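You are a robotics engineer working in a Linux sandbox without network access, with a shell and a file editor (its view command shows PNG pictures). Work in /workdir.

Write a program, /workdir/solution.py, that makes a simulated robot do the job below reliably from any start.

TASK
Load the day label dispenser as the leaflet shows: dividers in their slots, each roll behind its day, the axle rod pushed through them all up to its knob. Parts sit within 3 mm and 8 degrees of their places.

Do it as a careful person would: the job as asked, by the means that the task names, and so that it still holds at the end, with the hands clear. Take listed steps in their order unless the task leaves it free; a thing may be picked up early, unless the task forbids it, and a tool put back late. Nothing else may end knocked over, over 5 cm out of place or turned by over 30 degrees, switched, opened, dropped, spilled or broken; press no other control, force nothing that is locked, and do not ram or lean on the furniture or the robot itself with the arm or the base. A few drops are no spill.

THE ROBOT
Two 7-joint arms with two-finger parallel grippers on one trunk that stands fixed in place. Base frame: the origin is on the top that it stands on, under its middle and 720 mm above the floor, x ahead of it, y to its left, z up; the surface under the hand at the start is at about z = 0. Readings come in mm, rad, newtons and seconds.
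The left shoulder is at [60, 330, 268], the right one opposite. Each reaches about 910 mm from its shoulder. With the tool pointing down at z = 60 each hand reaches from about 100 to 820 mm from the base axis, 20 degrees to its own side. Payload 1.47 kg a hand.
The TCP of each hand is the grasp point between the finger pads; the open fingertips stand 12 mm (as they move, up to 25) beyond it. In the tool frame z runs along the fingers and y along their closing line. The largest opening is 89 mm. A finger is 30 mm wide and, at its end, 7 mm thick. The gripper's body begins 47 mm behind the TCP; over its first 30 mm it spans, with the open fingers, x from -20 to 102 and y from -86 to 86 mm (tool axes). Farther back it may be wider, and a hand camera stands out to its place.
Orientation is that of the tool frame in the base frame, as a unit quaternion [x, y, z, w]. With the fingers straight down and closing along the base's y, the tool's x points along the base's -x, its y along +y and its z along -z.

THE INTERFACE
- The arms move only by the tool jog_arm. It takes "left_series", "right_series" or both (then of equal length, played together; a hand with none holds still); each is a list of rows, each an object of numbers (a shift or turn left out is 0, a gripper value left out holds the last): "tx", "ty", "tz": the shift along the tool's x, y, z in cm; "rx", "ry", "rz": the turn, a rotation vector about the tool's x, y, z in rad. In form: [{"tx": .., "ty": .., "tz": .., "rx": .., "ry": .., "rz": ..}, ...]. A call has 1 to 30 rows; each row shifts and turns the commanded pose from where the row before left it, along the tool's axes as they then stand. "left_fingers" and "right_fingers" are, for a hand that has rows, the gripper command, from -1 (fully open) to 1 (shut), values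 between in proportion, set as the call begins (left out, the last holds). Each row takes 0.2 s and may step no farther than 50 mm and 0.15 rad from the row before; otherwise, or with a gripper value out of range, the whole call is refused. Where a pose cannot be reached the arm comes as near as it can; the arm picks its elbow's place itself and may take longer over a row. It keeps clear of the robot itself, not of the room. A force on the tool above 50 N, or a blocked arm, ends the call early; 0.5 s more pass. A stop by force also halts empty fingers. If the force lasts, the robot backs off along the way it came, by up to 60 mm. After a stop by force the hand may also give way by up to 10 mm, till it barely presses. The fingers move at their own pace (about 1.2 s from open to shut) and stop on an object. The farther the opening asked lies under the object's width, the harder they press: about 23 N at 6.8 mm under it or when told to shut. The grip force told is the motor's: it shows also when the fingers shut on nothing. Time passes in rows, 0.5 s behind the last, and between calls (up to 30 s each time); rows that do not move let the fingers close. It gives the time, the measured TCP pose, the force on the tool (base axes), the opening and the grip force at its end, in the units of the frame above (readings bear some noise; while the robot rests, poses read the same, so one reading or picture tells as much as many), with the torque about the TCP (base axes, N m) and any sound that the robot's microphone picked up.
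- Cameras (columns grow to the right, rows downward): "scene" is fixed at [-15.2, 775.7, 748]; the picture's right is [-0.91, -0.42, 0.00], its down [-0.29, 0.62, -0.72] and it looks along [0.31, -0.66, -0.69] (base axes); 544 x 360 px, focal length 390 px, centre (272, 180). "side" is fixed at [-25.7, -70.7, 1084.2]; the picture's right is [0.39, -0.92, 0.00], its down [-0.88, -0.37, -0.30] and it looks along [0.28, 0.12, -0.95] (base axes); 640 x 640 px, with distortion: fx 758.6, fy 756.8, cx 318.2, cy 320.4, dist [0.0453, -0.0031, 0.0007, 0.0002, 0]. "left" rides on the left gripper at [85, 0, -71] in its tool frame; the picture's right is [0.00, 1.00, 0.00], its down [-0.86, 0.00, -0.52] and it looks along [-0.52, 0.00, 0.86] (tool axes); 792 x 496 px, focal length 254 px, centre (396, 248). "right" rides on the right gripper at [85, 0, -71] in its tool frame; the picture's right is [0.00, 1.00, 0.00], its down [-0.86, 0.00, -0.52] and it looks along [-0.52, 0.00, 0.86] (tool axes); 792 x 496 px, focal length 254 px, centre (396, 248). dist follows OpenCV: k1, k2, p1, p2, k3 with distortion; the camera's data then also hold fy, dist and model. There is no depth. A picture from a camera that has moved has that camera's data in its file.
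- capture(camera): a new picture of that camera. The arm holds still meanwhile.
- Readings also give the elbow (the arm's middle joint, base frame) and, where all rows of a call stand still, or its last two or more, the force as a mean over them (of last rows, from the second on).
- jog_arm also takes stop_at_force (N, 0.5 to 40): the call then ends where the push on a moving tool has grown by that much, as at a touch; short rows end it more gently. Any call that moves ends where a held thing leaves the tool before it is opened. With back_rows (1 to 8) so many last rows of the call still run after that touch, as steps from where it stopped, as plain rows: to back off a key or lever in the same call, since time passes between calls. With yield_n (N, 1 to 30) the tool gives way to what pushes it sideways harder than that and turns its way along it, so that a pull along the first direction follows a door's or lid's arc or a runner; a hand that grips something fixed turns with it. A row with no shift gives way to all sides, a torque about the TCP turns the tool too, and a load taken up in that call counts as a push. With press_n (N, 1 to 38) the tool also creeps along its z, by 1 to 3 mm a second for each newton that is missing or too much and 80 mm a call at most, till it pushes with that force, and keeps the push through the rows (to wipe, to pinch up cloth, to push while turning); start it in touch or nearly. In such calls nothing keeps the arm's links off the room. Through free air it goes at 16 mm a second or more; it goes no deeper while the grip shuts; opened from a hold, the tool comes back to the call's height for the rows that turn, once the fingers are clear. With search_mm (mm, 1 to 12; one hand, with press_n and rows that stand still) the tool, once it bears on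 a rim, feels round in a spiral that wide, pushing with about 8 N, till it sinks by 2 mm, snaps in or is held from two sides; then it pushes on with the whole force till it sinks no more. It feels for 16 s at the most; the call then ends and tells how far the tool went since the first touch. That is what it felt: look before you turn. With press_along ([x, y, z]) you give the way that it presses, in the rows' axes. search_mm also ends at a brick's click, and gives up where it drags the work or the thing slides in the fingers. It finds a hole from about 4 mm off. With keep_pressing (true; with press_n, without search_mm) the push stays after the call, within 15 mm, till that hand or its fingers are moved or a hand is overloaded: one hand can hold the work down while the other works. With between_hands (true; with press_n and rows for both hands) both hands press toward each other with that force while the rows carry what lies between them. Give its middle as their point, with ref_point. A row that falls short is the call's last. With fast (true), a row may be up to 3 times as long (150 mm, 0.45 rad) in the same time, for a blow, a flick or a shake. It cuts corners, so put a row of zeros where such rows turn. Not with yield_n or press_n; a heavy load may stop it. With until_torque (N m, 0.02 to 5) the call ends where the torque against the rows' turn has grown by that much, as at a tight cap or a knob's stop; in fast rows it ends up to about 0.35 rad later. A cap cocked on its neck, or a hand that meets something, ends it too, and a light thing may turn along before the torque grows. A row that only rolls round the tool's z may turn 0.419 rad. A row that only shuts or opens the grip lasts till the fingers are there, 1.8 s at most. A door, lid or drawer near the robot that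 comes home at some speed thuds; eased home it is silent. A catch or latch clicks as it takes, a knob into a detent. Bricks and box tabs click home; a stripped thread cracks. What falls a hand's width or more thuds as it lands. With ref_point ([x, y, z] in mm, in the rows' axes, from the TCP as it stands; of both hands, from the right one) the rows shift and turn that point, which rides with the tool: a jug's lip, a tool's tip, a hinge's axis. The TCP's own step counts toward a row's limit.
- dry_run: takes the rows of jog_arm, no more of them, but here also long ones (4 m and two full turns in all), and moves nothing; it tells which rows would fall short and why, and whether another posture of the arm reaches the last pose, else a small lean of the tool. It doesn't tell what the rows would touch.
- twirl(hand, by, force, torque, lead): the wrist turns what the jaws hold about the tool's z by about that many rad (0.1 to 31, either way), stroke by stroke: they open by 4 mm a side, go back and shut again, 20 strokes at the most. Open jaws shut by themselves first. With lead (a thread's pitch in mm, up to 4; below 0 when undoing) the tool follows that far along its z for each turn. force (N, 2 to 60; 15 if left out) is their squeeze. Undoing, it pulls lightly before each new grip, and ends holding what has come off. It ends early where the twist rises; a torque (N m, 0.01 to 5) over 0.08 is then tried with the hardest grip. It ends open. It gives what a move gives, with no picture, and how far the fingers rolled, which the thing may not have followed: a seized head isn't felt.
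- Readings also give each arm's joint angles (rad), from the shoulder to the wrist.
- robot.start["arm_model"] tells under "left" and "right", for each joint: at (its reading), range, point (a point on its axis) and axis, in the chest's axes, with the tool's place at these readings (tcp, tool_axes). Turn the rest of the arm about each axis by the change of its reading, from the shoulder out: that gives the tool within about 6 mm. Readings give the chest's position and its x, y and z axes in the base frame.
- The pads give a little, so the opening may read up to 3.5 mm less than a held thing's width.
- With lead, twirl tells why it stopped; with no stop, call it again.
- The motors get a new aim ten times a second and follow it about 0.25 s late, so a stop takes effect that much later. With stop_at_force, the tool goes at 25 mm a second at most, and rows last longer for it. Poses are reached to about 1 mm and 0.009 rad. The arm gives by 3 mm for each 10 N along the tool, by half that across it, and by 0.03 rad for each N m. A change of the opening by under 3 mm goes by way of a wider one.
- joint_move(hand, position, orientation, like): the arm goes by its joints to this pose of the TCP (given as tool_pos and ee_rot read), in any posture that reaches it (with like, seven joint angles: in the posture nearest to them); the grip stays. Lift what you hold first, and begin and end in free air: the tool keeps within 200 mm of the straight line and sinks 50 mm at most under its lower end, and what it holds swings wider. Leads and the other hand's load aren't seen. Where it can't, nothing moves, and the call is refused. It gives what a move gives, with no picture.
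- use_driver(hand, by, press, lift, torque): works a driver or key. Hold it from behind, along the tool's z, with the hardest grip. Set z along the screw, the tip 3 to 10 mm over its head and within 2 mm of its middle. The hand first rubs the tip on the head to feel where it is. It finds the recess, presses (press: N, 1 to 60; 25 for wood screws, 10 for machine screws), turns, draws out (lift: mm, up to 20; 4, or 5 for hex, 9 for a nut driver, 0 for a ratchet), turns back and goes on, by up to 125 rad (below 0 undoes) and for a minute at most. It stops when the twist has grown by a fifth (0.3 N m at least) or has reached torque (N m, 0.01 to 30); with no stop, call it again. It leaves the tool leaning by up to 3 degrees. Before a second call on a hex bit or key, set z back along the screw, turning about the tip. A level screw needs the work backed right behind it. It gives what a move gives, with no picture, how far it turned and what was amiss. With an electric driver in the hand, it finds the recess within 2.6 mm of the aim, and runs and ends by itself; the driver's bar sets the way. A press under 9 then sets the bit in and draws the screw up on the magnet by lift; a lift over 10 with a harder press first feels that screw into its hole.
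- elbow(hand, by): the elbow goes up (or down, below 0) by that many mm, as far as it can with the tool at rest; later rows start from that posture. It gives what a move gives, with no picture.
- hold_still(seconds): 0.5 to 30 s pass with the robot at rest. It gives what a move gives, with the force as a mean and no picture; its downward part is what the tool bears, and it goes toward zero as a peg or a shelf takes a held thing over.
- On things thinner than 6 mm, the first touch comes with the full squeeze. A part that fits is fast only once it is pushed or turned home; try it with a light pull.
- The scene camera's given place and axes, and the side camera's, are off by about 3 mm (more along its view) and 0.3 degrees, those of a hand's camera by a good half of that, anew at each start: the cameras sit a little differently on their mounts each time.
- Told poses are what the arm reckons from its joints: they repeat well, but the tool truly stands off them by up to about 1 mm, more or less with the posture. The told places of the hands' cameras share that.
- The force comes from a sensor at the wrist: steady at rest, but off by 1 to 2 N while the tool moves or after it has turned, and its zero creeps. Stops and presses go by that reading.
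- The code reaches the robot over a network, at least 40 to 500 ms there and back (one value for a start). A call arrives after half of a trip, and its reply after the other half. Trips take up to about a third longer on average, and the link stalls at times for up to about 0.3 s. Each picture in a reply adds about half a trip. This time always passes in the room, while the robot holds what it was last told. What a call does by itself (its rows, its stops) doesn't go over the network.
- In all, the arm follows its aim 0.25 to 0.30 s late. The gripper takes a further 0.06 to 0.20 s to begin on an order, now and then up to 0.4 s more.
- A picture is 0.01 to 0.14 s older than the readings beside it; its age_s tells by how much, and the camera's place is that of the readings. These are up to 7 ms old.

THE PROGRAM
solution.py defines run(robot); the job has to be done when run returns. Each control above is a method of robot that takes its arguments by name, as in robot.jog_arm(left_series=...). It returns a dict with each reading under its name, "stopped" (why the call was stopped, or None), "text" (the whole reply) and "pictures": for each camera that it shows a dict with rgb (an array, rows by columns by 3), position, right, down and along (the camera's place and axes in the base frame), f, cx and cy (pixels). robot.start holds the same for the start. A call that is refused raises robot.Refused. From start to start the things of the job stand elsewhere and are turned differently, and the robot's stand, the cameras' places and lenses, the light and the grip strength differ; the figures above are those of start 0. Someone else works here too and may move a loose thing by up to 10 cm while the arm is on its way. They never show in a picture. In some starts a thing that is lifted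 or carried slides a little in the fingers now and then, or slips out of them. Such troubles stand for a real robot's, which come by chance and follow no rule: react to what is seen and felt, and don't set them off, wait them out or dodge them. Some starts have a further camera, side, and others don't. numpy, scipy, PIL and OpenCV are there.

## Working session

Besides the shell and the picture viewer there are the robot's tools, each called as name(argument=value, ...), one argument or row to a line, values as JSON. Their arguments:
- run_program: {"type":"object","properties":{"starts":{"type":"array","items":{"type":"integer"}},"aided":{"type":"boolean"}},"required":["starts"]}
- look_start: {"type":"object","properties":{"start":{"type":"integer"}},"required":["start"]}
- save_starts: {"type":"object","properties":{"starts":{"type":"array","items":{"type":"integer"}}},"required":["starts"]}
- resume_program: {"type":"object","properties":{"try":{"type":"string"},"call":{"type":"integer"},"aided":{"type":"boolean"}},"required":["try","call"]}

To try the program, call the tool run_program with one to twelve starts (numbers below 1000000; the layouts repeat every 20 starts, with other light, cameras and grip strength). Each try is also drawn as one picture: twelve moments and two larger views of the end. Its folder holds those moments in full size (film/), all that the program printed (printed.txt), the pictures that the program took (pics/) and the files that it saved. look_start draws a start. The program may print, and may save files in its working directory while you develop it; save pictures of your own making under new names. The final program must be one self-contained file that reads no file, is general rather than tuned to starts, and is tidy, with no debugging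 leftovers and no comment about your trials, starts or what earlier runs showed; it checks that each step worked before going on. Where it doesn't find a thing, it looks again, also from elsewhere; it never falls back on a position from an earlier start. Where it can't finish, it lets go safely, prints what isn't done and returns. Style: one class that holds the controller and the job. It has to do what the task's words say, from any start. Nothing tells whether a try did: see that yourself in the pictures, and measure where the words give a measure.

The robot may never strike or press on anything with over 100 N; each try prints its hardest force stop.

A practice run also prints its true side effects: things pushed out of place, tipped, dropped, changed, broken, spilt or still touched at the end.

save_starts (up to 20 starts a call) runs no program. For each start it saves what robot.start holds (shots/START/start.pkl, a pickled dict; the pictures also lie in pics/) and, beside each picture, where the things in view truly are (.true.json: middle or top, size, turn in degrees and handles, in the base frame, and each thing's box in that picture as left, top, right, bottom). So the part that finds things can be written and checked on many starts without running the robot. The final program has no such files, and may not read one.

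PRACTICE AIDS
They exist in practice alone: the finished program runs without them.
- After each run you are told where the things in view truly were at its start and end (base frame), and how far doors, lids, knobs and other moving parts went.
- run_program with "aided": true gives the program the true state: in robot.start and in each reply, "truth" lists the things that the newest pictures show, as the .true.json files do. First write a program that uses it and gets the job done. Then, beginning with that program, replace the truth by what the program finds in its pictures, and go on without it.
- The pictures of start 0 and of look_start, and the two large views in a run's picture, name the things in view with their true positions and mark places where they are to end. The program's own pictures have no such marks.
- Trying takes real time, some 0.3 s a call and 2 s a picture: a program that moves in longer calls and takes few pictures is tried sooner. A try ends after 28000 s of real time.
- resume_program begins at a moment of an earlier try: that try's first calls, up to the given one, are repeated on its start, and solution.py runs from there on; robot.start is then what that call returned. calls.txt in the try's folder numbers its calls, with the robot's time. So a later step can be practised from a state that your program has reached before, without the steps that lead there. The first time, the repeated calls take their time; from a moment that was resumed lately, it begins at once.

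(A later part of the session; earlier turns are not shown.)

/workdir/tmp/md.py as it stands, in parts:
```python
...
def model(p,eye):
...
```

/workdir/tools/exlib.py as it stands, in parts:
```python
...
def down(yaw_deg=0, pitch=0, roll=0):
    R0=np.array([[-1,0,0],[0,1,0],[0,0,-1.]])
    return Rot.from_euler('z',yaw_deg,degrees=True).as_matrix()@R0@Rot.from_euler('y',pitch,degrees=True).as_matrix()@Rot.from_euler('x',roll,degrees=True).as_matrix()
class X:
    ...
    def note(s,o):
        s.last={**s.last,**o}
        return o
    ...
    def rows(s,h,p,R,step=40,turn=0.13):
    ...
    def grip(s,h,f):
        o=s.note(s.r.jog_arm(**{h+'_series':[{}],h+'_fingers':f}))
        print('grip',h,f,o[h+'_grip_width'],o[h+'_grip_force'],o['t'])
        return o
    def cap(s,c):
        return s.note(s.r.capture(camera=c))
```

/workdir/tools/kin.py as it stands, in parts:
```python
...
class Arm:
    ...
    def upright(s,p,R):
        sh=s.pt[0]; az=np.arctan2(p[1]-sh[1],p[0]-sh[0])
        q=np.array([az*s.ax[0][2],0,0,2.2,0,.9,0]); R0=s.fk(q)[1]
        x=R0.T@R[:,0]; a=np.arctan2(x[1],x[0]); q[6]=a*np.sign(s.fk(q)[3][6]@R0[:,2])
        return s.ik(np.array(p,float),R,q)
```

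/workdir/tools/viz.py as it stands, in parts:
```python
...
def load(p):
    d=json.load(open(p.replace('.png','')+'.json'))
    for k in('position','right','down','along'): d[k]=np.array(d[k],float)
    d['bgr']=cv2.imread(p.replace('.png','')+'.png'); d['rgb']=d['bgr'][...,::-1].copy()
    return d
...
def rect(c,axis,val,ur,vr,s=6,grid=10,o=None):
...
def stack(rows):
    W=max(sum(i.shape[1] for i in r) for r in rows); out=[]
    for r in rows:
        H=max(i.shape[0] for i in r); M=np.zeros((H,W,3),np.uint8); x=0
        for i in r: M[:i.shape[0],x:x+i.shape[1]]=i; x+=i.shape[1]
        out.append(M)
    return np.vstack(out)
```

View /workdir/tmp/m.png

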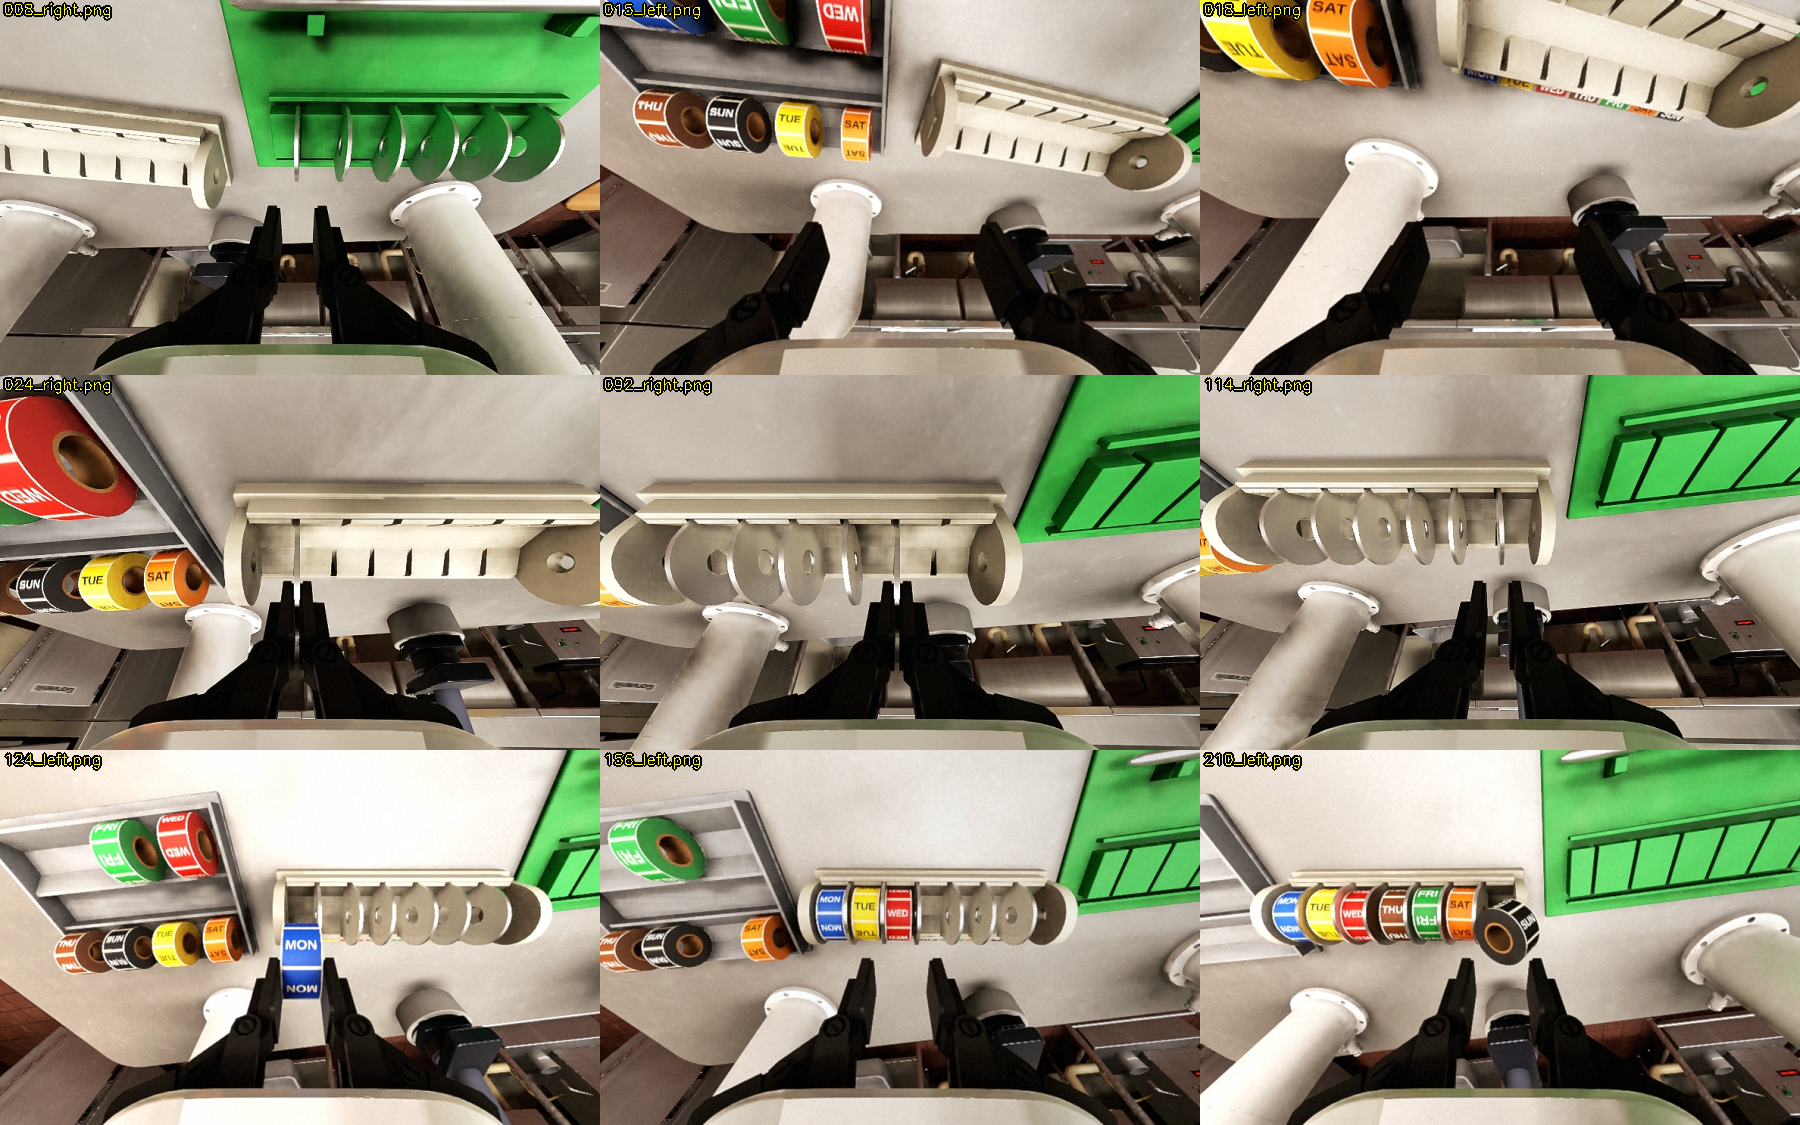

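```bash
cd /workdir; cat > tools/ex2lib.py <<'E'
Z=np.array([0,0,1.])
def U(a): return np.array([np.cos(np.radians(a)),np.sin(np.radians(a)),0])
class Y(X):
    def __init__(s,robot):
        X.__init__(s,robot); s.A={h:Arm(robot.start,h) for h in('left','right')} if 'arm_model' in robot.start else None
        s.cmd={h:X.pose(s,h) for h in('left','right')}; s.quiet=False
    def real(s,h): return X.pose(s,h)
    def pose(s,h): return s.cmd[h]
    def rep(s,tag,h,p,R,o):
        p1,R1=s.real(h)
        if not s.quiet: print(tag,h,np.round(p,1),'err',np.round(p1-p,1),np.round(np.degrees(Rot.from_matrix(R1@R.T).as_rotvec()),2),'STOP' if o['stopped'] else '',o[h+'_wrist_force'],o[h+'_torque'],o[h+'_grip_width'],o['t'],[v for k,v in o.items() if 'sound' in k or 'hear' in k])
    def jm(s,h,p,R,q=None):
        p=np.array(p,float)
        if q is None: q=s.A[h].upright(p,R)
        o=s.note(s.r.joint_move(hand=h,position=p.tolist(),orientation=Rot.from_matrix(R).as_quat().tolist(),like=list(map(float,q))))
        s.cmd[h]=(p,R); s.rep('jm',h,p,R,o)
    def move(s,h,p,R,fingers=None,step=40,turn=0.13,**kw):
        p=np.array(p,float); p0=s.cmd[h][0]; rows=s.rows(h,p,R,step,turn)
        for i in range(0,len(rows),30):
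            a={h+'_series':rows[i:i+30]}
            if fingers is not None: a[h+'_fingers']=fingers
            o=s.note(s.r.jog_arm(**a,**kw))
            if o['stopped']: break
        s.cmd[h]=(p,R)
        if o['stopped']:
            d=(p-p0)/np.linalg.norm(p-p0); s.cmd[h]=(p0+d*((s.real(h)[0]-p0)@d),R); print('   ',o['stopped'][:150])
        s.rep('mv',h,p,R,o); return o
    def tr(s,*names):
        print('   truth',[(t['name'][:3],t['centre'],t['yaw'],t['tilt']) for t in s.last.get('truth',[]) if any(n in t['name'] for n in names)])
E
cat > tmp/ex4.py <<'E'
def run(robot):
    x=Y(robot)
    x.move('right',[330,-200,270],down(0)); x.move('left',[300,350,300],down(0))
    c=np.array([226.76,78.06,0]); ex=U(-101.95); ey=U(-11.95)
    R=down(168,-20); p=np.array([256,100,150.])
    x.jm('right',p,R)
    for k in range(2): x.move('right',p,R)
    for d in(.3,.6,.9,1.2,1.5,1.2,.9,.6,.3,0,-1,0,2,0): x.move('right',p+[0,d,0],R)
    for d in(-10,-20,-30,-20,0): x.move('right',p+[0,0,d],R)
    o=x.note(robot.hold_still(seconds=2)); x.rep('hold','right',p,R,o)
    # table touch, shut fingers
    R=down(180,0); x.move('right',[340,0,120],R,fingers=1); x.move('right',[340,0,32],R); x.cap('right')
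    x.move('right',[340,0,15],R,step=0.7,stop_at_force=2); x.move('right',[340,0,32],R)
    x.grip('right',-1); x.move('right',[340,0,20],R); x.cap('right'); x.move('right',[340,0,5],R,step=0.7,stop_at_force=2); x.move('right',[340,0,140],R)
    d=(223,-126.6); R=down(176,-20); hole=np.array([d[0],d[1],35.]); g=hole-R[:,2]*(32-20+24.5)
    x.move('right',g+Z*70,R,fingers=0.55); x.move('right',g,R); x.grip('right',1); x.move('right',g+Z*85,R)
    x.move('right',[270,-30,150],down(180,-20)); x.cap('right')
    x.jm('left',[250,230,200],down(270,-30)); x.move('left',[255,95,170],down(270,-30)); x.cap('left')
    x.move('left',[255,300,200],down(250,-10))
    x.move('right',g+Z*85,R); x.move('right',g+Z*25,R); x.move('right',g-Z*2,R,step=1,stop_at_force=3); x.grip('right',0.6); x.move('right',g+Z*85,R,fingers=0.6)
    # turn the dispenser
    R=down(78.05+180,0); x.jm('right',c+Z*160,R); x.grip('right',-1); x.cap('right'); x.move('right',c+Z*60,R); x.move('right',c+Z*40,R,step=3,stop_at_force=5); x.cap('right')
    x.rep('still','right',c,R,x.note(robot.hold_still(seconds=1)))
    x.grip('right',1);x.rep('still','right',c,R,x.note(robot.hold_still(seconds=1))); x.move('right',c+Z*46,R,step=3); x.rep('still','right',c,R,x.note(robot.hold_still(seconds=1))); x.cap('right'); x.tr('dispenser')
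    x.move('right',c+Z*46+[30,0,0],R,step=10); R=down(78.05+180-70,0); x.move('right',c+Z*46+[30,0,0],R,turn=0.06); x.move('right',c+Z*46+[65,0,0],R,step=10); x.cap('right'); x.tr('dispenser')
    x.move('right',c+Z*36+[65,0,0],R,step=1,stop_at_force=5); x.grip('right',-1); x.move('right',c+Z*180+[65,0,0],R); x.cap('right'); x.tr('dispenser')
E
cat tools/exlib.py tools/kin.py tools/ex2lib.py tmp/ex4.py > solution.py
```

```text
(no output)
```

run_program(
  starts=[1],
  aided=true,
)

```text
start 1: the program ran to its end; ended at 108 s after 70 calls; force stops 0; side effects: none; picture: runs/007_start1/film.png
truly, at the start (base frame, mm): label dispenser middle [223.0, 80.0, 40.0], turned -102.0 degrees; monday label roll middle [346.0, 380.0, 35.0], turned -6.0 degrees; tuesday label roll middle [236.0, 333.0, 35.0], turned -6.0 degrees; wednesday label roll middle [333.0, 264.0, 35.0], turned -6.0 degrees; thursday label roll middle [248.0, 448.0, 35.0], turned -6.0 degrees; friday label roll middle [340.0, 322.0, 35.0], turned -6.0 degrees; saturday label roll middle [230.0, 275.0, 35.0], turned -6.0 degrees; sunday label roll middle [242.0, 391.0, 35.0], turned -6.0 degrees; divider middle [223.0, -127.0, 38.0], turned -94.0 degrees; divider middle [220.0, -166.0, 38.0], turned -94.0 degrees; divider middle [217.0, -206.0, 38.0], turned -94.0 degrees; divider middle [214.0, -246.0, 38.0], turned -94.0 degrees; divider middle [212.0, -286.0, 38.0], turned -94.0 degrees; divider middle [209.0, -326.0, 38.0], turned -94.0 degrees; axle rod middle [311.0, -233.0, 28.0], turned 176.0 degrees; day label leaflet middle [553.0, 150.0, 133.0], turned -87.0 degrees
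truly, at the end (base frame, mm): label dispenser middle [292.0, 83.0, 40.0], turned -172.0 degrees; monday label roll middle [346.0, 380.0, 35.0], turned -6.0 degrees; tuesday label roll middle [236.0, 333.0, 35.0], turned -6.0 degrees; wednesday label roll middle [333.0, 264.0, 35.0], turned -6.0 degrees; thursday label roll middle [248.0, 448.0, 35.0], turned -6.0 degrees; friday label roll middle [340.0, 322.0, 35.0], turned -6.0 degrees; saturday label roll middle [230.0, 275.0, 35.0], turned -6.0 degrees; sunday label roll middle [242.0, 391.0, 35.0], turned -6.0 degrees; divider middle [223.0, -127.0, 38.0], turned -94.0 degrees; divider middle [220.0, -167.0, 38.0], turned -94.0 degrees; divider middle [217.0, -207.0, 38.0], turned -94.0 degrees; divider middle [214.0, -247.0, 38.0], turned -94.0 degrees; divider middle [211.0, -287.0, 38.0], turned -94.0 degrees; divider middle [209.0, -327.0, 38.0], turned -94.0 degrees; axle rod middle [311.0, -233.0, 28.0], turned 176.0 degrees; roll cradle middle [292.0, 356.0, 15.0], turned -96.0 degrees
rr [-0.6 -0.7 -0.6] [0.02 0.06 0.16]  [1.1, 0.4, -0.8] [-0.06, 0.19, 0.03] 2.8 67.2 []
mv right [ 235.5 -127.5   94.3] err [ 0.1 -0.1  0.4] [-0.02  0.06 -0.07]  [1.2, 0.5, -0.8] [-0.07, 0.2, 0.04] 2.8 68.3 []
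    stopped in row 27 (right hand): the force on the tool changed by as much as was asked; the commanded pose now lies on the row's line, as far along as 
mv right [ 235.5 -127.5   67.3] err [-0.1 -0.4  2.6] [-0.02  0.06 -0.07] STOP [-0.5, 0.1, 0.6] [-0.02, -0.07, 0.01] 2.8 74.7 []
grip right 0.6 17.9 0.1 76.0
mv right [ 235.5 -127.5  154.3] err [-0.4  0.3  0.3] [ 0.09 -0.06 -0.09]  [-0.4, 0.1, 0.2] [0.0, -0.07, 0.01] 17.9 77.4 []
jm right [226.8  78.1 160. ] err [-0.6  0.4  0.3] [-0.34 -0.13  0.25]  [-1.0, 1.3, 1.4] [-0.18, -0.13, -0.02] 17.9 79.3 []
grip right -1 88.8 0.0 81.3
mv right [226.8  78.1  60. ] err [-0.4 -0.7 -0.3] [-0.32  0.03  0.02]  [-0.9, 0.9, 1.4] [-0.15, -0.13, -0.01] 88.8 83.0 []
mv right [226.8  78.1  40. ] err [ 0.4  0.1 -0.3] [-0.25 -0.06  0.02]  [0.3, 0.0, -0.1] [0.02, 0.04, 0.01] 88.8 85.1 []
still right [226.8  78.1   0. ] err [ 0.4  0.2 40. ] [-0.25 -0.06  0.02]  [0.3, 0.1, -0.5] [-0.01, 0.04, 0.0] 88.8 87.2 []
grip right 1 74.1 27.7 89.3
still right [226.8  78.1   0. ] err [ 0.  -0.2 39.8] [-0.19 -0.31  0.02]  [0.3, 0.7, 1.1] [-0.31, 0.6, 0.24] 74.1 91.0 []
mv right [226.8  78.1  46. ] err [-1.2 -2.7 -6.3] [-0.18 -0.14  0.02]  [-0.1, 0.9, -12.0] [0.29, -0.18, 0.1] 74.1 92.2 []
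still right [226.8  78.1   0. ] err [-0.2 -0.7 40.6] [0.   0.   0.02]  [0.4, 0.0, -14.1] [-0.02, 0.01, 0.0] 74.1 93.9 []
   truth [('lab', [222.0, 79.0, 40.0], -102.0, 0)]
mv right [256.8  78.1  46. ] err [-0.2 -1.3 -6. ] [-0.16  0.02  0.02]  [0.5, 0.4, -14.0] [0.0, -0.01, 0.0] 74.1 95.7 []
mv right [256.8  78.1  46. ] err [-0.5 -0.8 -5.5] [-0.24  0.21 -0.03]  [0.4, -0.9, -14.9] [0.1, 0.02, 0.01] 74.1 100.6 []
mv right [291.8  78.1  46. ] err [ 0.1 -0.9 -6. ] [-0.24  0.21 -0.03]  [-0.1, -1.5, -14.2] [0.18, -0.06, -0.01] 74.1 102.2 []
   truth [('lab', [292.0, 82.0, 40.0], -172.0, 0)]
    stopped in row 4 (right hand): the force on the tool changed by as much as was asked; the commanded pose now lies on the row's line, as far along as t
mv right [291.8  78.1  36. ] err [0.  0.1 3.9] [-0.12  0.11  0.09] STOP [-1.2, -0.5, -0.7] [-0.37, -0.16, 0.0] 74.1 104.1 []
grip right -1 88.8 0.0 105.9
mv right [291.8  78.1 180. ] err [-0.1 -0.3 -0.1] [0.11 0.01 0.1 ]  [-0.1, 0.0, -0.1] [0.0, 0.0, 0.0] 88.8 107.7 []
   truth [('lab', [292.0, 83.0, 40.0], -172.0, 0)]
```

```bash
cd /workdir; cut -c1-170 runs/007_start1/printed.txt | sed 's/right/R/; s/  */ /g' | head -52; ls runs/007_start1/pics | grep png | tr '\n' ' '
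```

```text
mv R [ 330. -200. 270.] err [0.8 0.6 0.9] [0. 0. 0.] [0.5, -0.4, 0.0] [0.06, 0.08, -0.01] 88.8 2.3 []
mv left [300. 350. 300.] err [-0.1 0. 0.3] [-0.11 -0.34 0.11] [0.1, 0.3, 0.2] [-0.04, 0.01, 0.0] 88.8 3.9 []
jm R [256. 100. 150.] err [-0.2 0.1 0.4] [-0.05 0.05 -0.23] [0.2, -6.1, -3.4] [0.89, 0.19, -0.25] 88.8 9.8 []
mv R [256. 100. 150.] err [-0.4 0.1 0.4] [-0.03 0.05 -0.12] [0.4, -6.0, -3.7] [0.89, 0.22, -0.25] 88.8 10.8 []
mv R [256. 100. 150.] err [-0.4 0.1 0.4] [-0.03 0.05 -0.12] [0.3, -5.9, -3.2] [0.88, 0.19, -0.25] 88.8 11.7 []
mv R [256. 100.3 150. ] err [-0.4 -0.2 0.4] [-0.03 0.05 -0.12] [0.4, -5.8, -3.5] [0.86, 0.22, -0.24] 88.8 12.7 []
mv R [256. 100.6 150. ] err [0.3 0. 0.5] [-0.05 0.05 -0.23] [0.3, -6.1, -3.2] [0.91, 0.18, -0.27] 88.8 13.7 []
mv R [256. 100.9 150. ] err [ 0.3 -0.3 0.4] [-0.03 0.05 -0.12] [0.3, -6.0, -3.3] [0.89, 0.19, -0.26] 88.8 14.6 []
mv R [256. 101.2 150. ] err [-0.4 0.2 0.5] [-0.03 0.05 -0.12] [0.6, -6.0, -3.6] [0.91, 0.26, -0.25] 88.8 15.6 []
mv R [256. 101.5 150. ] err [-0.1 -0.3 0.5] [-0.03 0.05 -0.12] [0.8, -6.1, -3.6] [0.9, 0.28, -0.25] 88.8 16.6 []
mv R [256. 101.2 150. ] err [-0.1 0. 0.5] [-0.03 0.05 -0.12] [0.6, -5.8, -3.4] [0.85, 0.24, -0.24] 88.8 17.6 []
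mv R [256. 100.9 150. ] err [-0.1 0.3 0.5] [-0.03 0.05 -0.12] [0.7, -5.8, -3.5] [0.86, 0.27, -0.24] 88.8 18.5 []
mv R [256. 100.6 150. ] err [-0.1 0.6 0.5] [-0.03 0.05 -0.12] [0.4, -5.7, -3.4] [0.85, 0.21, -0.24] 88.8 19.5 []
mv R [256. 100.3 150. ] err [0.7 0. 0.2] [-0.05 0.05 -0.23] [0.5, -6.0, -3.3] [0.89, 0.23, -0.26] 88.8 20.4 []
mv R [256. 100. 150.] err [-0.2 -0.2 0.4] [-0.03 0.05 -0.12] [0.3, -5.8, -3.2] [0.86, 0.21, -0.25] 88.8 21.4 []
mv R [256. 99. 150.] err [0.7 0. 0.3] [-0.05 0.05 -0.23] [0.4, -6.0, -3.4] [0.89, 0.22, -0.25] 88.8 22.4 []
mv R [256. 100. 150.] err [-0.1 0.1 0.5] [-0.03 0.05 -0.12] [0.5, -5.8, -3.3] [0.85, 0.24, -0.24] 88.8 23.4 []
mv R [256. 102. 150.] err [-0.1 -0.4 0.3] [-0.03 0.05 -0.12] [0.7, -5.6, -2.9] [0.81, 0.23, -0.23] 88.8 24.4 []
mv R [256. 100. 150.] err [0.2 0. 0.2] [-0.05 0.05 -0.23] [0.2, -5.9, -3.0] [0.87, 0.17, -0.25] 88.8 25.4 []
mv R [256. 100. 140.] err [ 0.1 -0.1 -0.2] [-0.03 0.05 -0.12] [0.7, -5.7, -3.6] [0.85, 0.27, -0.24] 88.8 26.3 []
mv R [256. 100. 130.] err [-0.2 -0.4 0. ] [-0.11 0.17 0.01] [0.4, -5.5, -3.4] [0.8, 0.22, -0.23] 88.8 27.3 []
mv R [256. 100. 120.] err [0.4 0.3 0.7] [-0.05 0.05 -0.23] [0.4, -5.5, -3.2] [0.82, 0.21, -0.23] 88.8 28.3 []
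mv R [256. 100. 130.] err [ 0.1 -0.3 -0.5] [-0.03 0.05 -0.12] [0.6, -5.6, -3.8] [0.85, 0.27, -0.24] 88.8 29.3 []
mv R [256. 100. 150.] err [ 0.5 -0.2 0.1] [ 0.06 0.04 -0.25] [0.0, -6.0, -3.3] [0.88, 0.16, -0.26] 88.8 30.3 []
hold R [256. 100. 150.] err [ 0.4 -0.2 -0.1] [-0.03 0.05 -0.12] [0.7, -6.0, -3.1] [0.88, 0.25, -0.25] 88.8 33.0 []
mv R [340. 0. 120.] err [-0.4 0.1 0.2] [-0.11 0. 0.11] [-0.4, -6.1, -2.9] [0.92, -0.07, 0.03] 2.1 34.5 []
mv R [340. 0. 32.] err [ 0.2 -0.3 0.3] [-0.23 0.11 0. ] [-0.4, -6.1, -3.1] [0.91, -0.05, 0.04] 0.0 35.9 []
 stopped in row 13 (R hand): the force on the tool changed by as much as was asked; the commanded pose now lies on the row's line, as far along as 
mv R [340. 0. 15.] err [ 0.1 -0.2 9.4] [-0.11 0. 0. ] STOP [-0.3, 0.1, 0.6] [-0.02, -0.05, 0.0] 0.0 39.6 []
mv R [340. 0. 32.] err [-0.1 -0.5 -0.1] [-0.11 0. 0. ] [-0.1, 0.3, -0.1] [-0.05, -0.02, 0.0] 0.0 40.6 []
grip R -1 88.8 0.1 42.8
mv R [340. 0. 20.] err [ 0.1 -0.3 0.5] [-0.23 0. 0. ] [-0.4, 0.1, 0.7] [-0.01, -0.06, -0.01] 88.8 43.8 []
 stopped in row 13 (R hand): the force on the tool changed by as much as was asked; the commanded pose now lies on the row's line, as far along as 
mv R [340. 0. 5.] err [ 0.1 -0.3 7.6] [-0.11 0. 0. ] STOP [0.2, 0.2, 0.3] [-0.01, 0.03, 0.0] 88.8 47.5 []
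mv R [340. 0. 140.] err [-0.3 -0.5 0.6] [-0.11 -0.11 0. ] [0.5, -0.2, 0.0] [0.03, 0.08, 0.0] 88.8 49.0 []
mv R [ 235.5 -127.5 139.3] err [-0.6 -0.6 -0.1] [ 0.13 -0.06 0.13] [0.8, 0.1, -0.5] [-0.02, 0.16, 0.03] 20.0 50.8 []
mv R [ 235.5 -127.5 69.3] err [ 0.5 -0.2 0.5] [-0.08 0.28 0.18] [1.5, 0.2, -0.1] [-0.03, 0.23, 0.02] 20.0 52.0 []
grip R 1 2.8 25.3 53.6
mv R [ 235.5 -127.5 154.3] err [-0.4 -0.4 0. ] [-0.09 0.17 0.18] [0.8, 0.1, -0.4] [-0.02, 0.13, 0.02] 2.8 54.9 []
mv R [270. -30. 150.] err [ 0.3 -0.1 -0.4] [ 0.04 -0.08 0.23] [1.2, 0.4, -0.8] [-0.06, 0.19, 0.03] 2.8 56.4 []
jm left [250. 230. 200.] err [ 0.3 -0.1 -0.4] [ 0. -0.16 0.04] [-1.1, -1.0, -0.4] [0.08, -0.12, 0.08] 88.8 61.9 []
mv left [255. 95. 170.] err [ 0.2 -0.5 -0.1] [ 0.18 0.14 -0.12] [-1.1, -1.2, -0.3] [0.1, -0.13, 0.08] 88.8 63.5 []
mv left [255. 300. 200.] err [-0.5 0.4 -0.6] [-0.13 0.01 0.22] [-0.7, -1.3, -0.8] [0.14, -0.08, 0.02] 88.8 65.8 []
mv R [ 235.5 -127.5 154.3] err [-0.6 -0.7 -0.6] [0.02 0.06 0.16] [1.1, 0.4, -0.8] [-0.06, 0.19, 0.03] 2.8 67.2 []
mv R [ 235.5 -127.5 94.3] err [ 0.1 -0.1 0.4] [-0.02 0.06 -0.07] [1.2, 0.5, -0.8] [-0.07, 0.2, 0.04] 2.8 68.3 []
 stopped in row 27 (R hand): the force on the tool changed by as much as was asked; the commanded pose now lies on the row's line, as far along as 
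mv R [ 235.5 -127.5 67.3] err [-0.1 -0.4 2.6] [-0.02 0.06 -0.07] STOP [-0.5, 0.1, 0.6] [-0.02, -0.07, 0.01] 2.8 74.7 []
grip R 0.6 17.9 0.1 76.0
mv R [ 235.5 -127.5 154.3] err [-0.4 0.3 0.3] [ 0.09 -0.06 -0.09] [-0.4, 0.1, 0.2] [0.0, -0.07, 0.01] 17.9 77.4 []
jm R [226.8 78.1 160. ] err [-0.6 0.4 0.3] [-0.34 -0.13 0.25] [-1.0, 1.3, 1.4] [-0.18, -0.13, -0.02] 17.9 79.3 []
grip R -1 88.8 0.0 81.3
mv R [226.8 78.1 60. ] err [-0.4 -0.7 -0.3] [-0.32 0.03 0.02] [-0.9, 0.9, 1.4] [-0.15, -0.13, -0.01] 88.8 83.0 []
000_left.png 000_right.png 000_scene.png 000_side.png 033_right.png 039_right.png 049_right.png 053_left.png 065_right.png 068_right.png 076_right.png 081_right.png 086_right.png 
```

```bash
cd /workdir; python3 - <<'E'
import sys; sys.path.insert(0,'tools')
from viz import *
v=load('runs/007_start1/pics/053_left')
a=rect(v,'y',-28.5,(215,305),(70,155),6)
b=cv2.resize(load('runs/007_start1/pics/049_right')['bgr'][190:440,320:470],None,fx=2.04,fy=2.04,interpolation=cv2.INTER_CUBIC)
c=cv2.resize(load('runs/007_start1/pics/068_right')['bgr'],None,fx=.8,fy=.8,interpolation=cv2.INTER_AREA)
cv2.imwrite('tmp/a.png',stack([[a,b,c]]))
E
```

```text
(no output)
```

View /workdir/tmp/a.png

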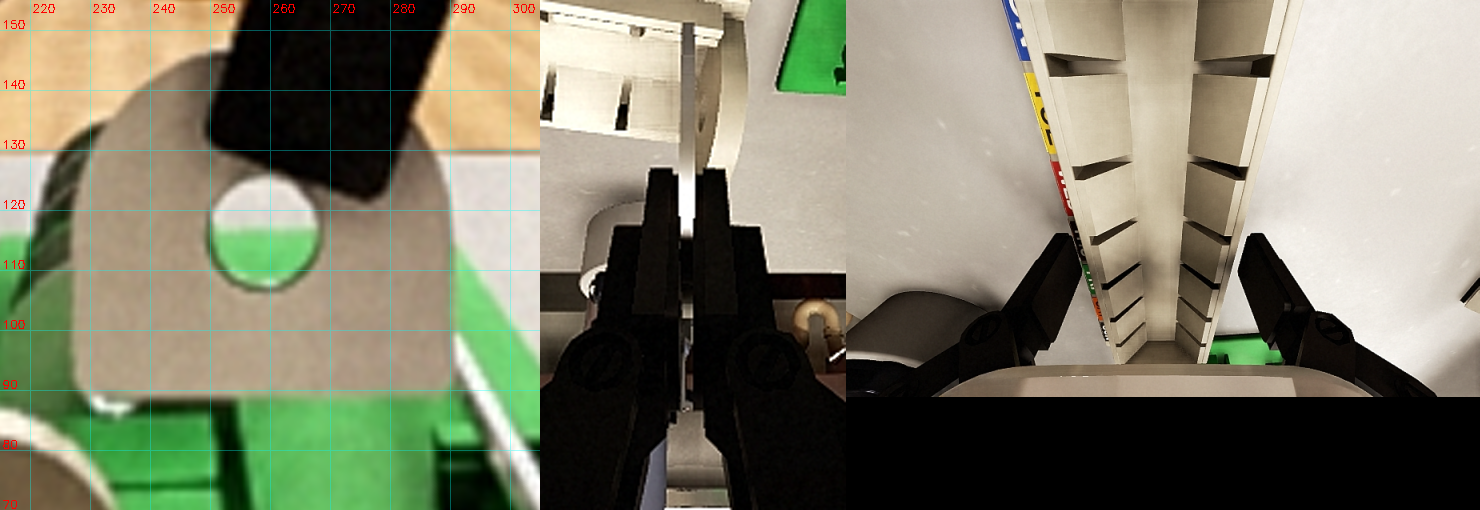

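```bash
cd /workdir; mkdir -p src; cat > src/base.py <<'E'
import numpy as np, cv2
from scipy.spatial.transform import Rotation
UP = np.array([0., 0., 1.])
def unit(deg): return np.array([np.cos(np.radians(deg)), np.sin(np.radians(deg)), 0.])
def turn(axis, rad): return Rotation.from_rotvec(np.asarray(axis, float) * rad).as_matrix()
def attitude(heading, lean=0.):
    x = unit(heading)
    return np.column_stack([x, np.cross(-UP, x), -UP]) @ turn([0, 1, 0], -np.radians(lean))
def tip_length(w): return 12.3 + np.sqrt(55 ** 2 - (35.5 - (88.8 - w) / 2) ** 2) - 42.0
def wrap(d): return (d + 180) % 360 - 180
def place(pose, p): return np.array([pose[0], pose[1], 0.]) + np.asarray(p, float) @ turn(UP, np.radians(pose[2])).T
class Base:
    def __init__(self, robot):
        self.robot = robot; self.state = dict(robot.start); self.model = robot.start['arm_model']
        self.aim = {h: self.pose(h) for h in ('left', 'right')}
    def call(self, name, **a):
        r = getattr(self.robot, name)(**a); self.state.update(r); return r
    def pose(self, h):
        return np.array(self.state[h + '_tool_pos'], float), Rotation.from_quat(self.state[h + '_ee_rot']).as_matrix()
    def chain(self, h, q):
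        m = self.model[h]; R, t = np.eye(3), np.array(self.state['chest position'], float); P, A = [], []
        for p, a, d in zip(np.array(m['point']), np.array(m['axis']), q - np.array(m['at'])):
            P.append(R @ p + t); A.append(R @ a); r = turn(a, d); t = t + R @ (p - r @ p); R = R @ r
        return R @ m['tcp'] + t, R @ np.array(m['tool_axes']).T, np.array(P), np.array(A)
    def posture(self, h, p, R):
        m = self.model[h]; lim = np.array(m['range']); sh = m['point'][0]
        q = np.array([np.arctan2(p[1] - sh[1], p[0] - sh[0]) * m['axis'][0][2], 0, 0, 2.2, 0, .9, 0])
        _, R0, _, A = self.chain(h, q); x = R0.T @ R[:, 0]; q[6] = np.arctan2(x[1], x[0]) * np.sign(A[6] @ R0[:, 2])
        W = np.array([1, 1, .02, 1, 1, 1, 1])
        for _ in range(40):
            p0, R0, P, A = self.chain(h, q); e = np.r_[(p - p0) / 300, Rotation.from_matrix(R @ R0.T).as_rotvec()]
            if abs(e).max() < 1e-3: return q
            J = np.vstack([np.cross(A, p0 - P).T / 300, A.T]) * W
            d = W * (J.T @ np.linalg.solve(J @ J.T + 1e-4 * np.eye(6), e))
            q = np.clip(q + d * min(1, .4 / abs(d).max()), lim[:, 0] + .06, lim[:, 1] - .06)
        return None
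    def swing(self, h, p, R):
        p = np.array(p, float); q = self.posture(h, p, R)
        self.call('joint_move', hand=h, position=p.tolist(), orientation=Rotation.from_matrix(R).as_quat().tolist(), like=q.tolist())
        self.aim[h] = (p, R)
    def glide(self, h, *stops, step=35., spin=.12, opening=None, **kw):
        p, R = self.aim[h]; rows, path = [], [(p, R)]
        for s in stops:
            p1, R1 = s if isinstance(s, tuple) else (s, R); p1 = np.array(p1, float)
            rv = Rotation.from_matrix(R.T @ R1).as_rotvec()
            n = int(max(1, np.ceil(np.linalg.norm(p1 - p) / step), np.ceil(np.linalg.norm(rv) / spin))); d = (p1 - p) / n
            for _ in range(n):
                rows.append(dict(zip(('tx', 'ty', 'tz', 'rx', 'ry', 'rz'), np.r_[R.T @ d / 10, rv / n].tolist())))
                p, R = p + d, R @ turn(rv / n, 1); path.append((p, R))
        if opening is not None: kw[h + '_fingers'] = float(1 - opening / 44.4)
        for i in range(0, len(rows), 30):
            r = self.call('jog_arm', **{h + '_series': rows[i:i + 30]}, **kw)
            if r['stopped']:
                now = self.pose(h)[0]; best = None
                for (a, Ra), (b, _) in zip(path, path[1:]):
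                    t = np.clip((now - a) @ (b - a) / max((b - a) @ (b - a), 1e-9), 0, 1); c = a + t * (b - a)
                    if best is None or np.linalg.norm(c - now) < np.linalg.norm(best[0] - now): best = (c, Ra)
                self.aim[h] = best
                return r['stopped']
        self.aim[h] = (p, R)
    def grip(self, h, opening):
        self.call('jog_arm', **{h + '_series': [{}], h + '_fingers': float(1 - min(opening, 88.8) / 44.4)})
        return self.state[h + '_grip_width']
E
cat > tmp/b1.py <<'E'
import json
DAYS=['mon','tue','wed','thu','fri','sat','sun']
class Job(Base):
    def __init__(s,robot):
        s.T={}; s.log=[]; s.tag='start'; Base.__init__(s,robot); s.upd(robot.start)
    def upd(s,r):
        tr=r.get('truth')
        if not tr: return
        divs=[t for t in tr if t['name']=='divider']
        for t in tr:
            if t['name']!='divider': s.T[t['name']]=t
        s.divs=divs
    def call(s,name,**a):
        r=Base.call(s,name,**a); s.upd(r)
        rec=dict(n=len(s.log)+1,tag=s.tag,name=name,t=s.state['t'],stopped=r.get('stopped'),extra={k:v for k,v in r.items() if not any(w in k for w in('left','right','chest','truth','pictures','text','stopped')) and k!='t'},
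          truth=[(t['name'],t['centre'],t['yaw'],t['tilt']) for t in r.get('truth',[])],**{k:s.state[k] for k in s.state if k.startswith(('left_','right_'))})
        s.log.append(rec); return r
    def cap(s,h,tag):
        s.tag=tag; s.call('capture',camera=h)
    def disp(s):
        t=s.T['label dispenser']; p=place((*t['centre'][:2],t['yaw']),[2,4.3,0]); return np.array([p[0],p[1],t['yaw']])
    def go(s):
        for h,sg in(('right',-1),('left',1)):
            p,R=s.aim[h]; s.glide(h,[min(p[0],330),sg*max(sg*p[1],200),350])
        s.swing('right',[270,-200,230],attitude(0,-15)); s.cap('right','survey'); D0=list(s.divs)
        s.swing('left',[280,330,230],attitude(0,-5)); s.cap('left','survey')
        d=s.disp()
        for hd in(-60,0,60):
            s.swing('right',[d[0],d[1],170],attitude(hd,-15)); s.cap('right','cal')
        sat=np.array(s.T['saturday label roll']['centre']); d0=max((t['centre'] for t in D0),key=lambda c:c[1])
        goal=np.array([250,(sat[1]-28+d0[1]+50)/2,-90.])
        dy=wrap(goal[2]-d[2])
        hd=min((d[2],d[2]+180),key=lambda a:abs(wrap(a+dy/2-60))); hd=wrap(hd+dy/2-60)+60-dy/2
        s.tag='slide'; c=place(d,[0,0,0]); s.swing('right',c+UP*150,attitude(hd)); s.cap('right','over dispenser'); d=s.disp(); c=place(d,[0,0,0]); hd=hd+((d[2]-hd+90)%180-90); dy=wrap(goal[2]-d[2])
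        s.glide('right',(c+UP*70,attitude(hd))); s.glide('right',c+UP*41,step=8,stop_at_force=8); s.grip('right',0); s.glide('right',c+UP*45)
        g=place(goal,[0,0,45]); s.glide('right',g,step=10); s.glide('right',(g,attitude(hd+dy/2)),(g,attitude(hd+dy)),spin=.08); s.glide('right',g-UP*4); s.grip('right',88.8); s.glide('right',g+UP*110); s.cap('right','slid')
        for i in range(6):
            s.tag=f'div{i}'
            if i==0: s.swing('right',[270,-200,200],attitude(0,0)); s.cap('right','rack'); rack=sorted(s.divs,key=lambda t:-t['centre'][1])
            t=rack[i]; R=attitude(t['yaw']+90,20); g=np.array([*t['centre'][:2],35.])-R[:,2]*36.5
            s.swing('right',g+UP*65+[0,35,0],R); s.cap('right',f'div{i} hover')
            t=min(s.divs,key=lambda u:np.linalg.norm(np.subtract(u['centre'],t['centre']))); R=attitude(t['yaw']+90,20); g=np.array([*t['centre'][:2],35.])-R[:,2]*36.5
            s.glide('right',(g+UP*60,R),opening=20); s.glide('right',g); s.grip('right',0)
            s.glide('right',g+UP*30,step=15); s.cap('right',f'div{i} lifted'); d=s.disp(); R=attitude(d[2]+90,20); e=place(d,[(i-2.5)*33.8,0,47])-R[:,2]*36.5
            s.glide('right',g+UP*92,(e+UP*80,R),e+UP*40); s.cap('right',f'div{i} over'); d=s.disp(); R=attitude(d[2]+90,20); e=place(d,[(i-2.5)*33.8,0,47])-R[:,2]*36.5
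            s.glide('right',(e+UP*22,R)); s.glide('right',e-UP*2,step=2,stop_at_force=6)
            print('div',i,'seat',np.round(s.pose('right')[0]-e,1),s.state['right_grip_width'],s.state['right_wrist_force'],end=' ')
            s.grip('right',14); s.glide('right',e+UP*65); s.cap('right',f'div{i} done'); print([t['tilt'] for t in s.divs])
        s.swing('right',[300,-270,200],attitude(0,0)); s.cap('right','rod view')
        d=s.disp()
        for hd in(60,0,-60):
            s.swing('left',[d[0],d[1],170],attitude(hd,-15)); s.cap('left','cal')
        for k,n in enumerate(DAYS):
            s.tag=f'roll{k}'; name=[m for m in s.T if m.startswith(n)][0]
            d=s.disp(); R=attitude(d[2]+90,0); e=place(d,[(k-3)*33.8,0,0])
            s.swing('left',e+UP*135,R); s.grip('left',0); s.glide('left',e+UP*96,step=4,stop_at_force=4); s.grip('left',17); s.glide('left',e+UP*150); s.cap('left',f'roll{k} spread'); print('spread',[t['tilt'] for t in s.divs],end=' ')
            def plan():
                t=s.T[name]; c=np.array(t['centre'],float); hd=(t['yaw']+90)%180-90
                hd=-hd if False else s.hd
                for lean in(0,5,10,15,20,25):
                    R=attitude(hd,lean); g=c-R[:,2]*41
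                    if s.posture('left',g,R) is not None: return g,R
                return g,R
            if k==0:
                a,b=(np.array(s.T[m+' label roll']['centre']) for m in('saturday','thursday')); s.hd=np.degrees(np.arctan2(*(b-a)[1::-1]))-90
            g,R=plan(); s.swing('left',g+UP*75,R); s.cap('left',f'roll{k} hover'); g,R=plan()
            s.glide('left',(g+UP*50,R),opening=42); s.glide('left',g); s.grip('left',0); s.glide('left',g+UP*45,step=20); s.cap('left',f'roll{k} lifted')
            R=attitude(d[2]+90,0); e=place(d,[(k-3)*33.8,0,105.5])
            s.glide('left',g+UP*90,(e+UP*60,R)); s.cap('left',f'roll{k} over'); d=s.disp(); R=attitude(d[2]+90,0); e=place(d,[(k-3)*33.8,0,105.5])
            s.glide('left',(e+UP*48,R)); s.glide('left',e,step=4,stop_at_force=4); print('roll',k,'seat',np.round(s.pose('left')[0]-e,1),s.state['left_grip_width'])
            s.grip('left',32); s.glide('left',e+UP*50); s.cap('left',f'roll{k} done')
        s.swing('left',[300,400,200],attitude(0,0)); s.tag='rod'
        t=s.T['axle rod']; hd=wrap(t['yaw']-90); R=attitude(hd); g=np.array([*t['centre'][:2],40.])-unit(hd)*15
        s.swing('right',g+UP*90,R); s.cap('right','rod hover'); t=s.T['axle rod']; hd=wrap(t['yaw']-90); R=attitude(hd); g=np.array([*t['centre'][:2],40.])-unit(hd)*15
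        s.glide('right',(g+UP*40,R),opening=30); s.glide('right',g); s.grip('right',0); s.cap('right','rod gripped'); s.glide('right',g+UP*30,step=10); s.cap('right','rod lifted')
        d=s.disp(); R=attitude(d[2]+180); at=lambda x:place(d,[x,0,59])
        s.glide('right',(at(126.4+152+15)+UP*10,R),at(126.4+152+5),step=20); s.cap('right','rod before')
        s.glide('right',at(126.4+152-15),step=2,stop_at_force=5); s.cap('right','rod entered'); print('rod',s.glide('right',at(126.4+22),step=5,stop_at_force=6),s.state['right_wrist_force']); s.cap('right','rod half')
        s.grip('right',40); s.glide('right',at(126.4+22)+UP*50); s.glide('right',at(126.4+122+10)+UP*50); s.cap('right','knob'); s.glide('right',at(126.4+122+10)-UP*0); s.grip('right',0)
        print('knob',s.state['right_grip_width'],s.glide('right',at(126.4+15),step=4,stop_at_force=6),np.round(s.pose('right')[0]-at(126.4),1)); s.grip('right',45); s.glide('right',at(126.4+30)+UP*100); s.cap('right','end')
        s.swing('right',[d[0],d[1],190],attitude(0,-20)); s.cap('right','final')
def run(robot):
    j=Job(robot)
    try: j.go()
    finally: json.dump(j.log,open('log.json','w'))
E
cat src/base.py tmp/b1.py > solution.py
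```

```text
(no output)
```

run_program(
  starts=[0,23],
  aided=true,
)

```text
start 0: the program ran to its end; ended at 421 s after 285 calls; force stops 0; side effects: none; picture: runs/008_start0/film.png
truly, at the start (base frame, mm): label dispenser middle [240.0, 161.0, 40.0], turned 164.0 degrees; monday label roll middle [323.0, 429.0, 35.0], turned 5.0 degrees; tuesday label roll middle [225.0, 361.0, 35.0], turned 5.0 degrees; wednesday label roll middle [334.0, 313.0, 35.0], turned 5.0 degrees; thursday label roll middle [214.0, 476.0, 35.0], turned 5.0 degrees; friday label roll middle [328.0, 371.0, 35.0], turned 5.0 degrees; saturday label roll middle [230.0, 303.0, 35.0], turned 5.0 degrees; sunday label roll middle [219.0, 419.0, 35.0], turned 5.0 degrees; divider middle [256.0, -108.0, 38.0], turned -101.0 degrees; divider middle [249.0, -148.0, 38.0], turned -101.0 degrees; divider middle [242.0, -187.0, 38.0], turned -101.0 degrees; divider middle [234.0, -226.0, 38.0], turned -101.0 degrees; divider middle [227.0, -265.0, 38.0], turned -101.0 degrees; divider middle [219.0, -305.0, 38.0], turned -101.0 degrees; axle rod middle [332.0, -224.0, 28.0], turned 169.0 degrees; roll cradle middle [275.0, 395.0, 15.0], turned -85.0 degrees
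truly, at the end (base frame, mm): label dispenser middle [246.0, 112.0, 40.0], turned -106.0 degrees; monday label roll middle [278.0, 206.0, 47.0], turned 164.0 degrees; tuesday label roll middle [268.0, 173.0, 47.0], turned -16.0 degrees; wednesday label roll middle [260.0, 143.0, 47.0], turned -14.0 degrees; thursday label roll middle [251.0, 112.0, 47.0], turned -12.0 degrees; friday label roll middle [242.0, 81.0, 47.0], turned -16.0 degrees; saturday label roll middle [234.0, 49.0, 47.0], turned -17.0 degrees; sunday label roll middle [221.0, 8.0, 84.0], turned 59.0 degrees; divider middle [273.0, 189.0, 49.0], turned -106.0 degrees; divider middle [264.0, 159.0, 50.0], turned -106.0 degrees; divider middle [254.0, 127.0, 58.0], turned -100.0 degrees; divider middle [247.0, 97.0, 49.0], turned -106.0 degrees; divider middle [237.0, 64.0, 50.0], turned -106.0 degrees; divider middle [228.0, 33.0, 50.0], turned -106.0 degrees; axle rod middle [227.0, 29.0, 48.0], turned 154.0 degrees; roll cradle middle [275.0, 395.0, 15.0], turned -85.0 degrees
div 0 seat [ 0.1  1.2 -0.2] 3.1 [-1.1, 1.6, 4.5] [4, 2, 2, 2, 2, 2]
div 1 seat [0.8 0.6 0.5] 3.1 [0.4, 2.1, 3.7] [4, 0, 2, 2, 2, 2]
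div 2 seat [ 0.6 -0.1 17. ] 2.7 [0.2, 0.1, 0.6] [4, 0, 19, 2, 2, 2]
div 3 seat [ 0.6  0.6 -0.2] 3.1 [0.1, 1.8, 4.3] [4, 0, 19, 4, 2, 2]
div 4 seat [0.9 0.8 0.6] 2.7 [0.7, 0.7, 0.7] [4, 0, 19, 4, 4, 0]
div 5 seat [-0.1 -0.  16.8] 2.7 [0.1, 0.4, -0.2] [4, 0, 19, 4, 4, 6]
spread [6, 0, 19, 4, 4, 6] roll 0 seat [-0.6  0.2 -0.5] 24.8
spread [0, 4, 19, 4, 4, 6] roll 1 seat [ 0.4 -0.5  0.3] 24.8
spread [0, 0, 20, 4, 4, 6] roll 2 seat [ 0.2  0.4 -0.2] 24.8
spread [0, 0, 16, 4, 4, 7] roll 3 seat [0.2 0.  0.2] 24.8
spread [0, 0, 17, 0, 4, 7] roll 4 seat [ 0.  -0.2 -0.2] 24.8
spread [0, 0, 17, 0, 4, 7] roll 5 seat [ 0.1 -0.2 -0.1] 24.8
spread [0, 0, 16, 0, 4, 8] roll 6 seat [ 0.2  0.5 40.6] 24.8
rod stopped in row 23 (right hand): the force on the tool changed by as much as was asked; the commanded pose now lies on the row's line, as far along as the tool got [-1.2, -2.7, 1.4]
knob 23.5 stopped in row 16 (right hand): the force on the tool changed by as much as was asked; the commanded pose now lies on the row's line, as far along as the tool got [-21.1 -73.5   0.4]

start 23: the program crashed; ended at 56 s after 42 calls; force stops 0; side effects: none; picture: runs/008_start23/film.png
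truly, at the start (base frame, mm): label dispenser middle [282.0, 141.0, 40.0], turned 58.0 degrees; monday label roll middle [319.0, 454.0, 35.0], turned 0.0 degrees; tuesday label roll middle [215.0, 396.0, 35.0], turned 0.0 degrees; wednesday label roll middle [319.0, 338.0, 35.0], turned 0.0 degrees; thursday label roll middle [215.0, 512.0, 35.0], turned 0.0 degrees; friday label roll middle [319.0, 396.0, 35.0], turned 0.0 degrees; saturday label roll middle [215.0, 338.0, 35.0], turned 0.0 degrees; sunday label roll middle [215.0, 454.0, 35.0], turned 0.0 degrees; divider middle [214.0, -60.0, 38.0], turned -89.0 degrees; divider middle [214.0, -100.0, 38.0], turned -89.0 degrees; divider middle [215.0, -140.0, 38.0], turned -89.0 degrees; divider middle [215.0, -180.0, 38.0], turned -89.0 degrees; divider middle [216.0, -220.0, 38.0], turned -89.0 degrees; divider middle [216.0, -260.0, 38.0], turned -89.0 degrees; axle rod middle [311.0, -159.0, 28.0], turned -179.0 degrees; divider rack middle [255.0, -161.0, 15.0], turned -89.0 degrees
truly, at the end (base frame, mm): label dispenser middle [245.0, 150.0, 40.0], turned -74.0 degrees; monday label roll middle [319.0, 454.0, 35.0], turned 0.0 degrees; tuesday label roll middle [215.0, 396.0, 35.0], turned 0.0 degrees; wednesday label roll middle [319.0, 338.0, 35.0], turned 0.0 degrees; thursday label roll middle [215.0, 512.0, 35.0], turned 0.0 degrees; friday label roll middle [319.0, 396.0, 35.0], turned 0.0 degrees; saturday label roll middle [215.0, 338.0, 35.0], turned 0.0 degrees; sunday label roll middle [215.0, 454.0, 35.0], turned 0.0 degrees; divider middle [253.0, 196.0, 33.0], turned 16.0 degrees; divider middle [214.0, -100.0, 38.0], turned -89.0 degrees; divider middle [215.0, -140.0, 38.0],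 turned -89.0 degrees; divider middle [215.0, -180.0, 38.0], turned -89.0 degrees; divider middle [216.0, -220.0, 38.0], turned -89.0 degrees; divider middle [216.0, -260.0, 38.0], turned -89.0 degrees; axle rod middle [311.0, -159.0, 28.0], turned -179.0 degrees; roll cradle middle [268.0, 425.0, 15.0], turned -90.0 degrees
div 0 seat [  5.9 -12.8  86.8] 2.9 [-6.5, -34.7, -8.8] [100, 2, 2, 2, 2, 2]
Traceback (most recent call last):
  File "solution.py", line 147, in run
    try: j.go()
         ~~~~^^
  File "solution.py", line 104, in go
    s.swing('right',g+UP*65+[0,35,0],R); s.cap('right',f'div{i} hover')
    ~~~~~~~^^^^^^^^^^^^^^^^^^^^^^^^^^^^
  File "solution.py", line 39, in swing
    self.call('joint_move', hand=h, position=p.tolist(), orientation=Rotation.from_matrix(R).as_quat().tolist(), like=q.tolist())
    ~~~~~~~~~^^^^^^^^^^^^^^^^^^^^^^^^^^^^^^^^^^^^^^^^^^^^^^^^^^^^^^^^^^^^^^^^^^^^^^^^^^^^^^^^^^^^^^^^^^^^^^^^^^^^^^^^^^^^^^^^^^^^
  File "solution.py", line 77, in call
    r=Base.call(s,name,**a); s.upd(r)
  File "solution.py", line 17, in call
    r = getattr(self.robot, name)(**a); self.state.update(r); return r
Refused: it found no way there; nothing moved
```

```bash
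ls /workdir/runs /workdir/runs/008*
```

```text
/workdir/runs:
002_start1
003_start1
004_start1
005_start1
006_start1
007_start1
008_start0
008_start23

/workdir/runs/008_start0:
calls.txt
film
film.png
log.json
pics
printed.txt
solution.py

/workdir/runs/008_start23:
calls.txt
film
film.png
log.json
pics
printed.txt
solution.py
```

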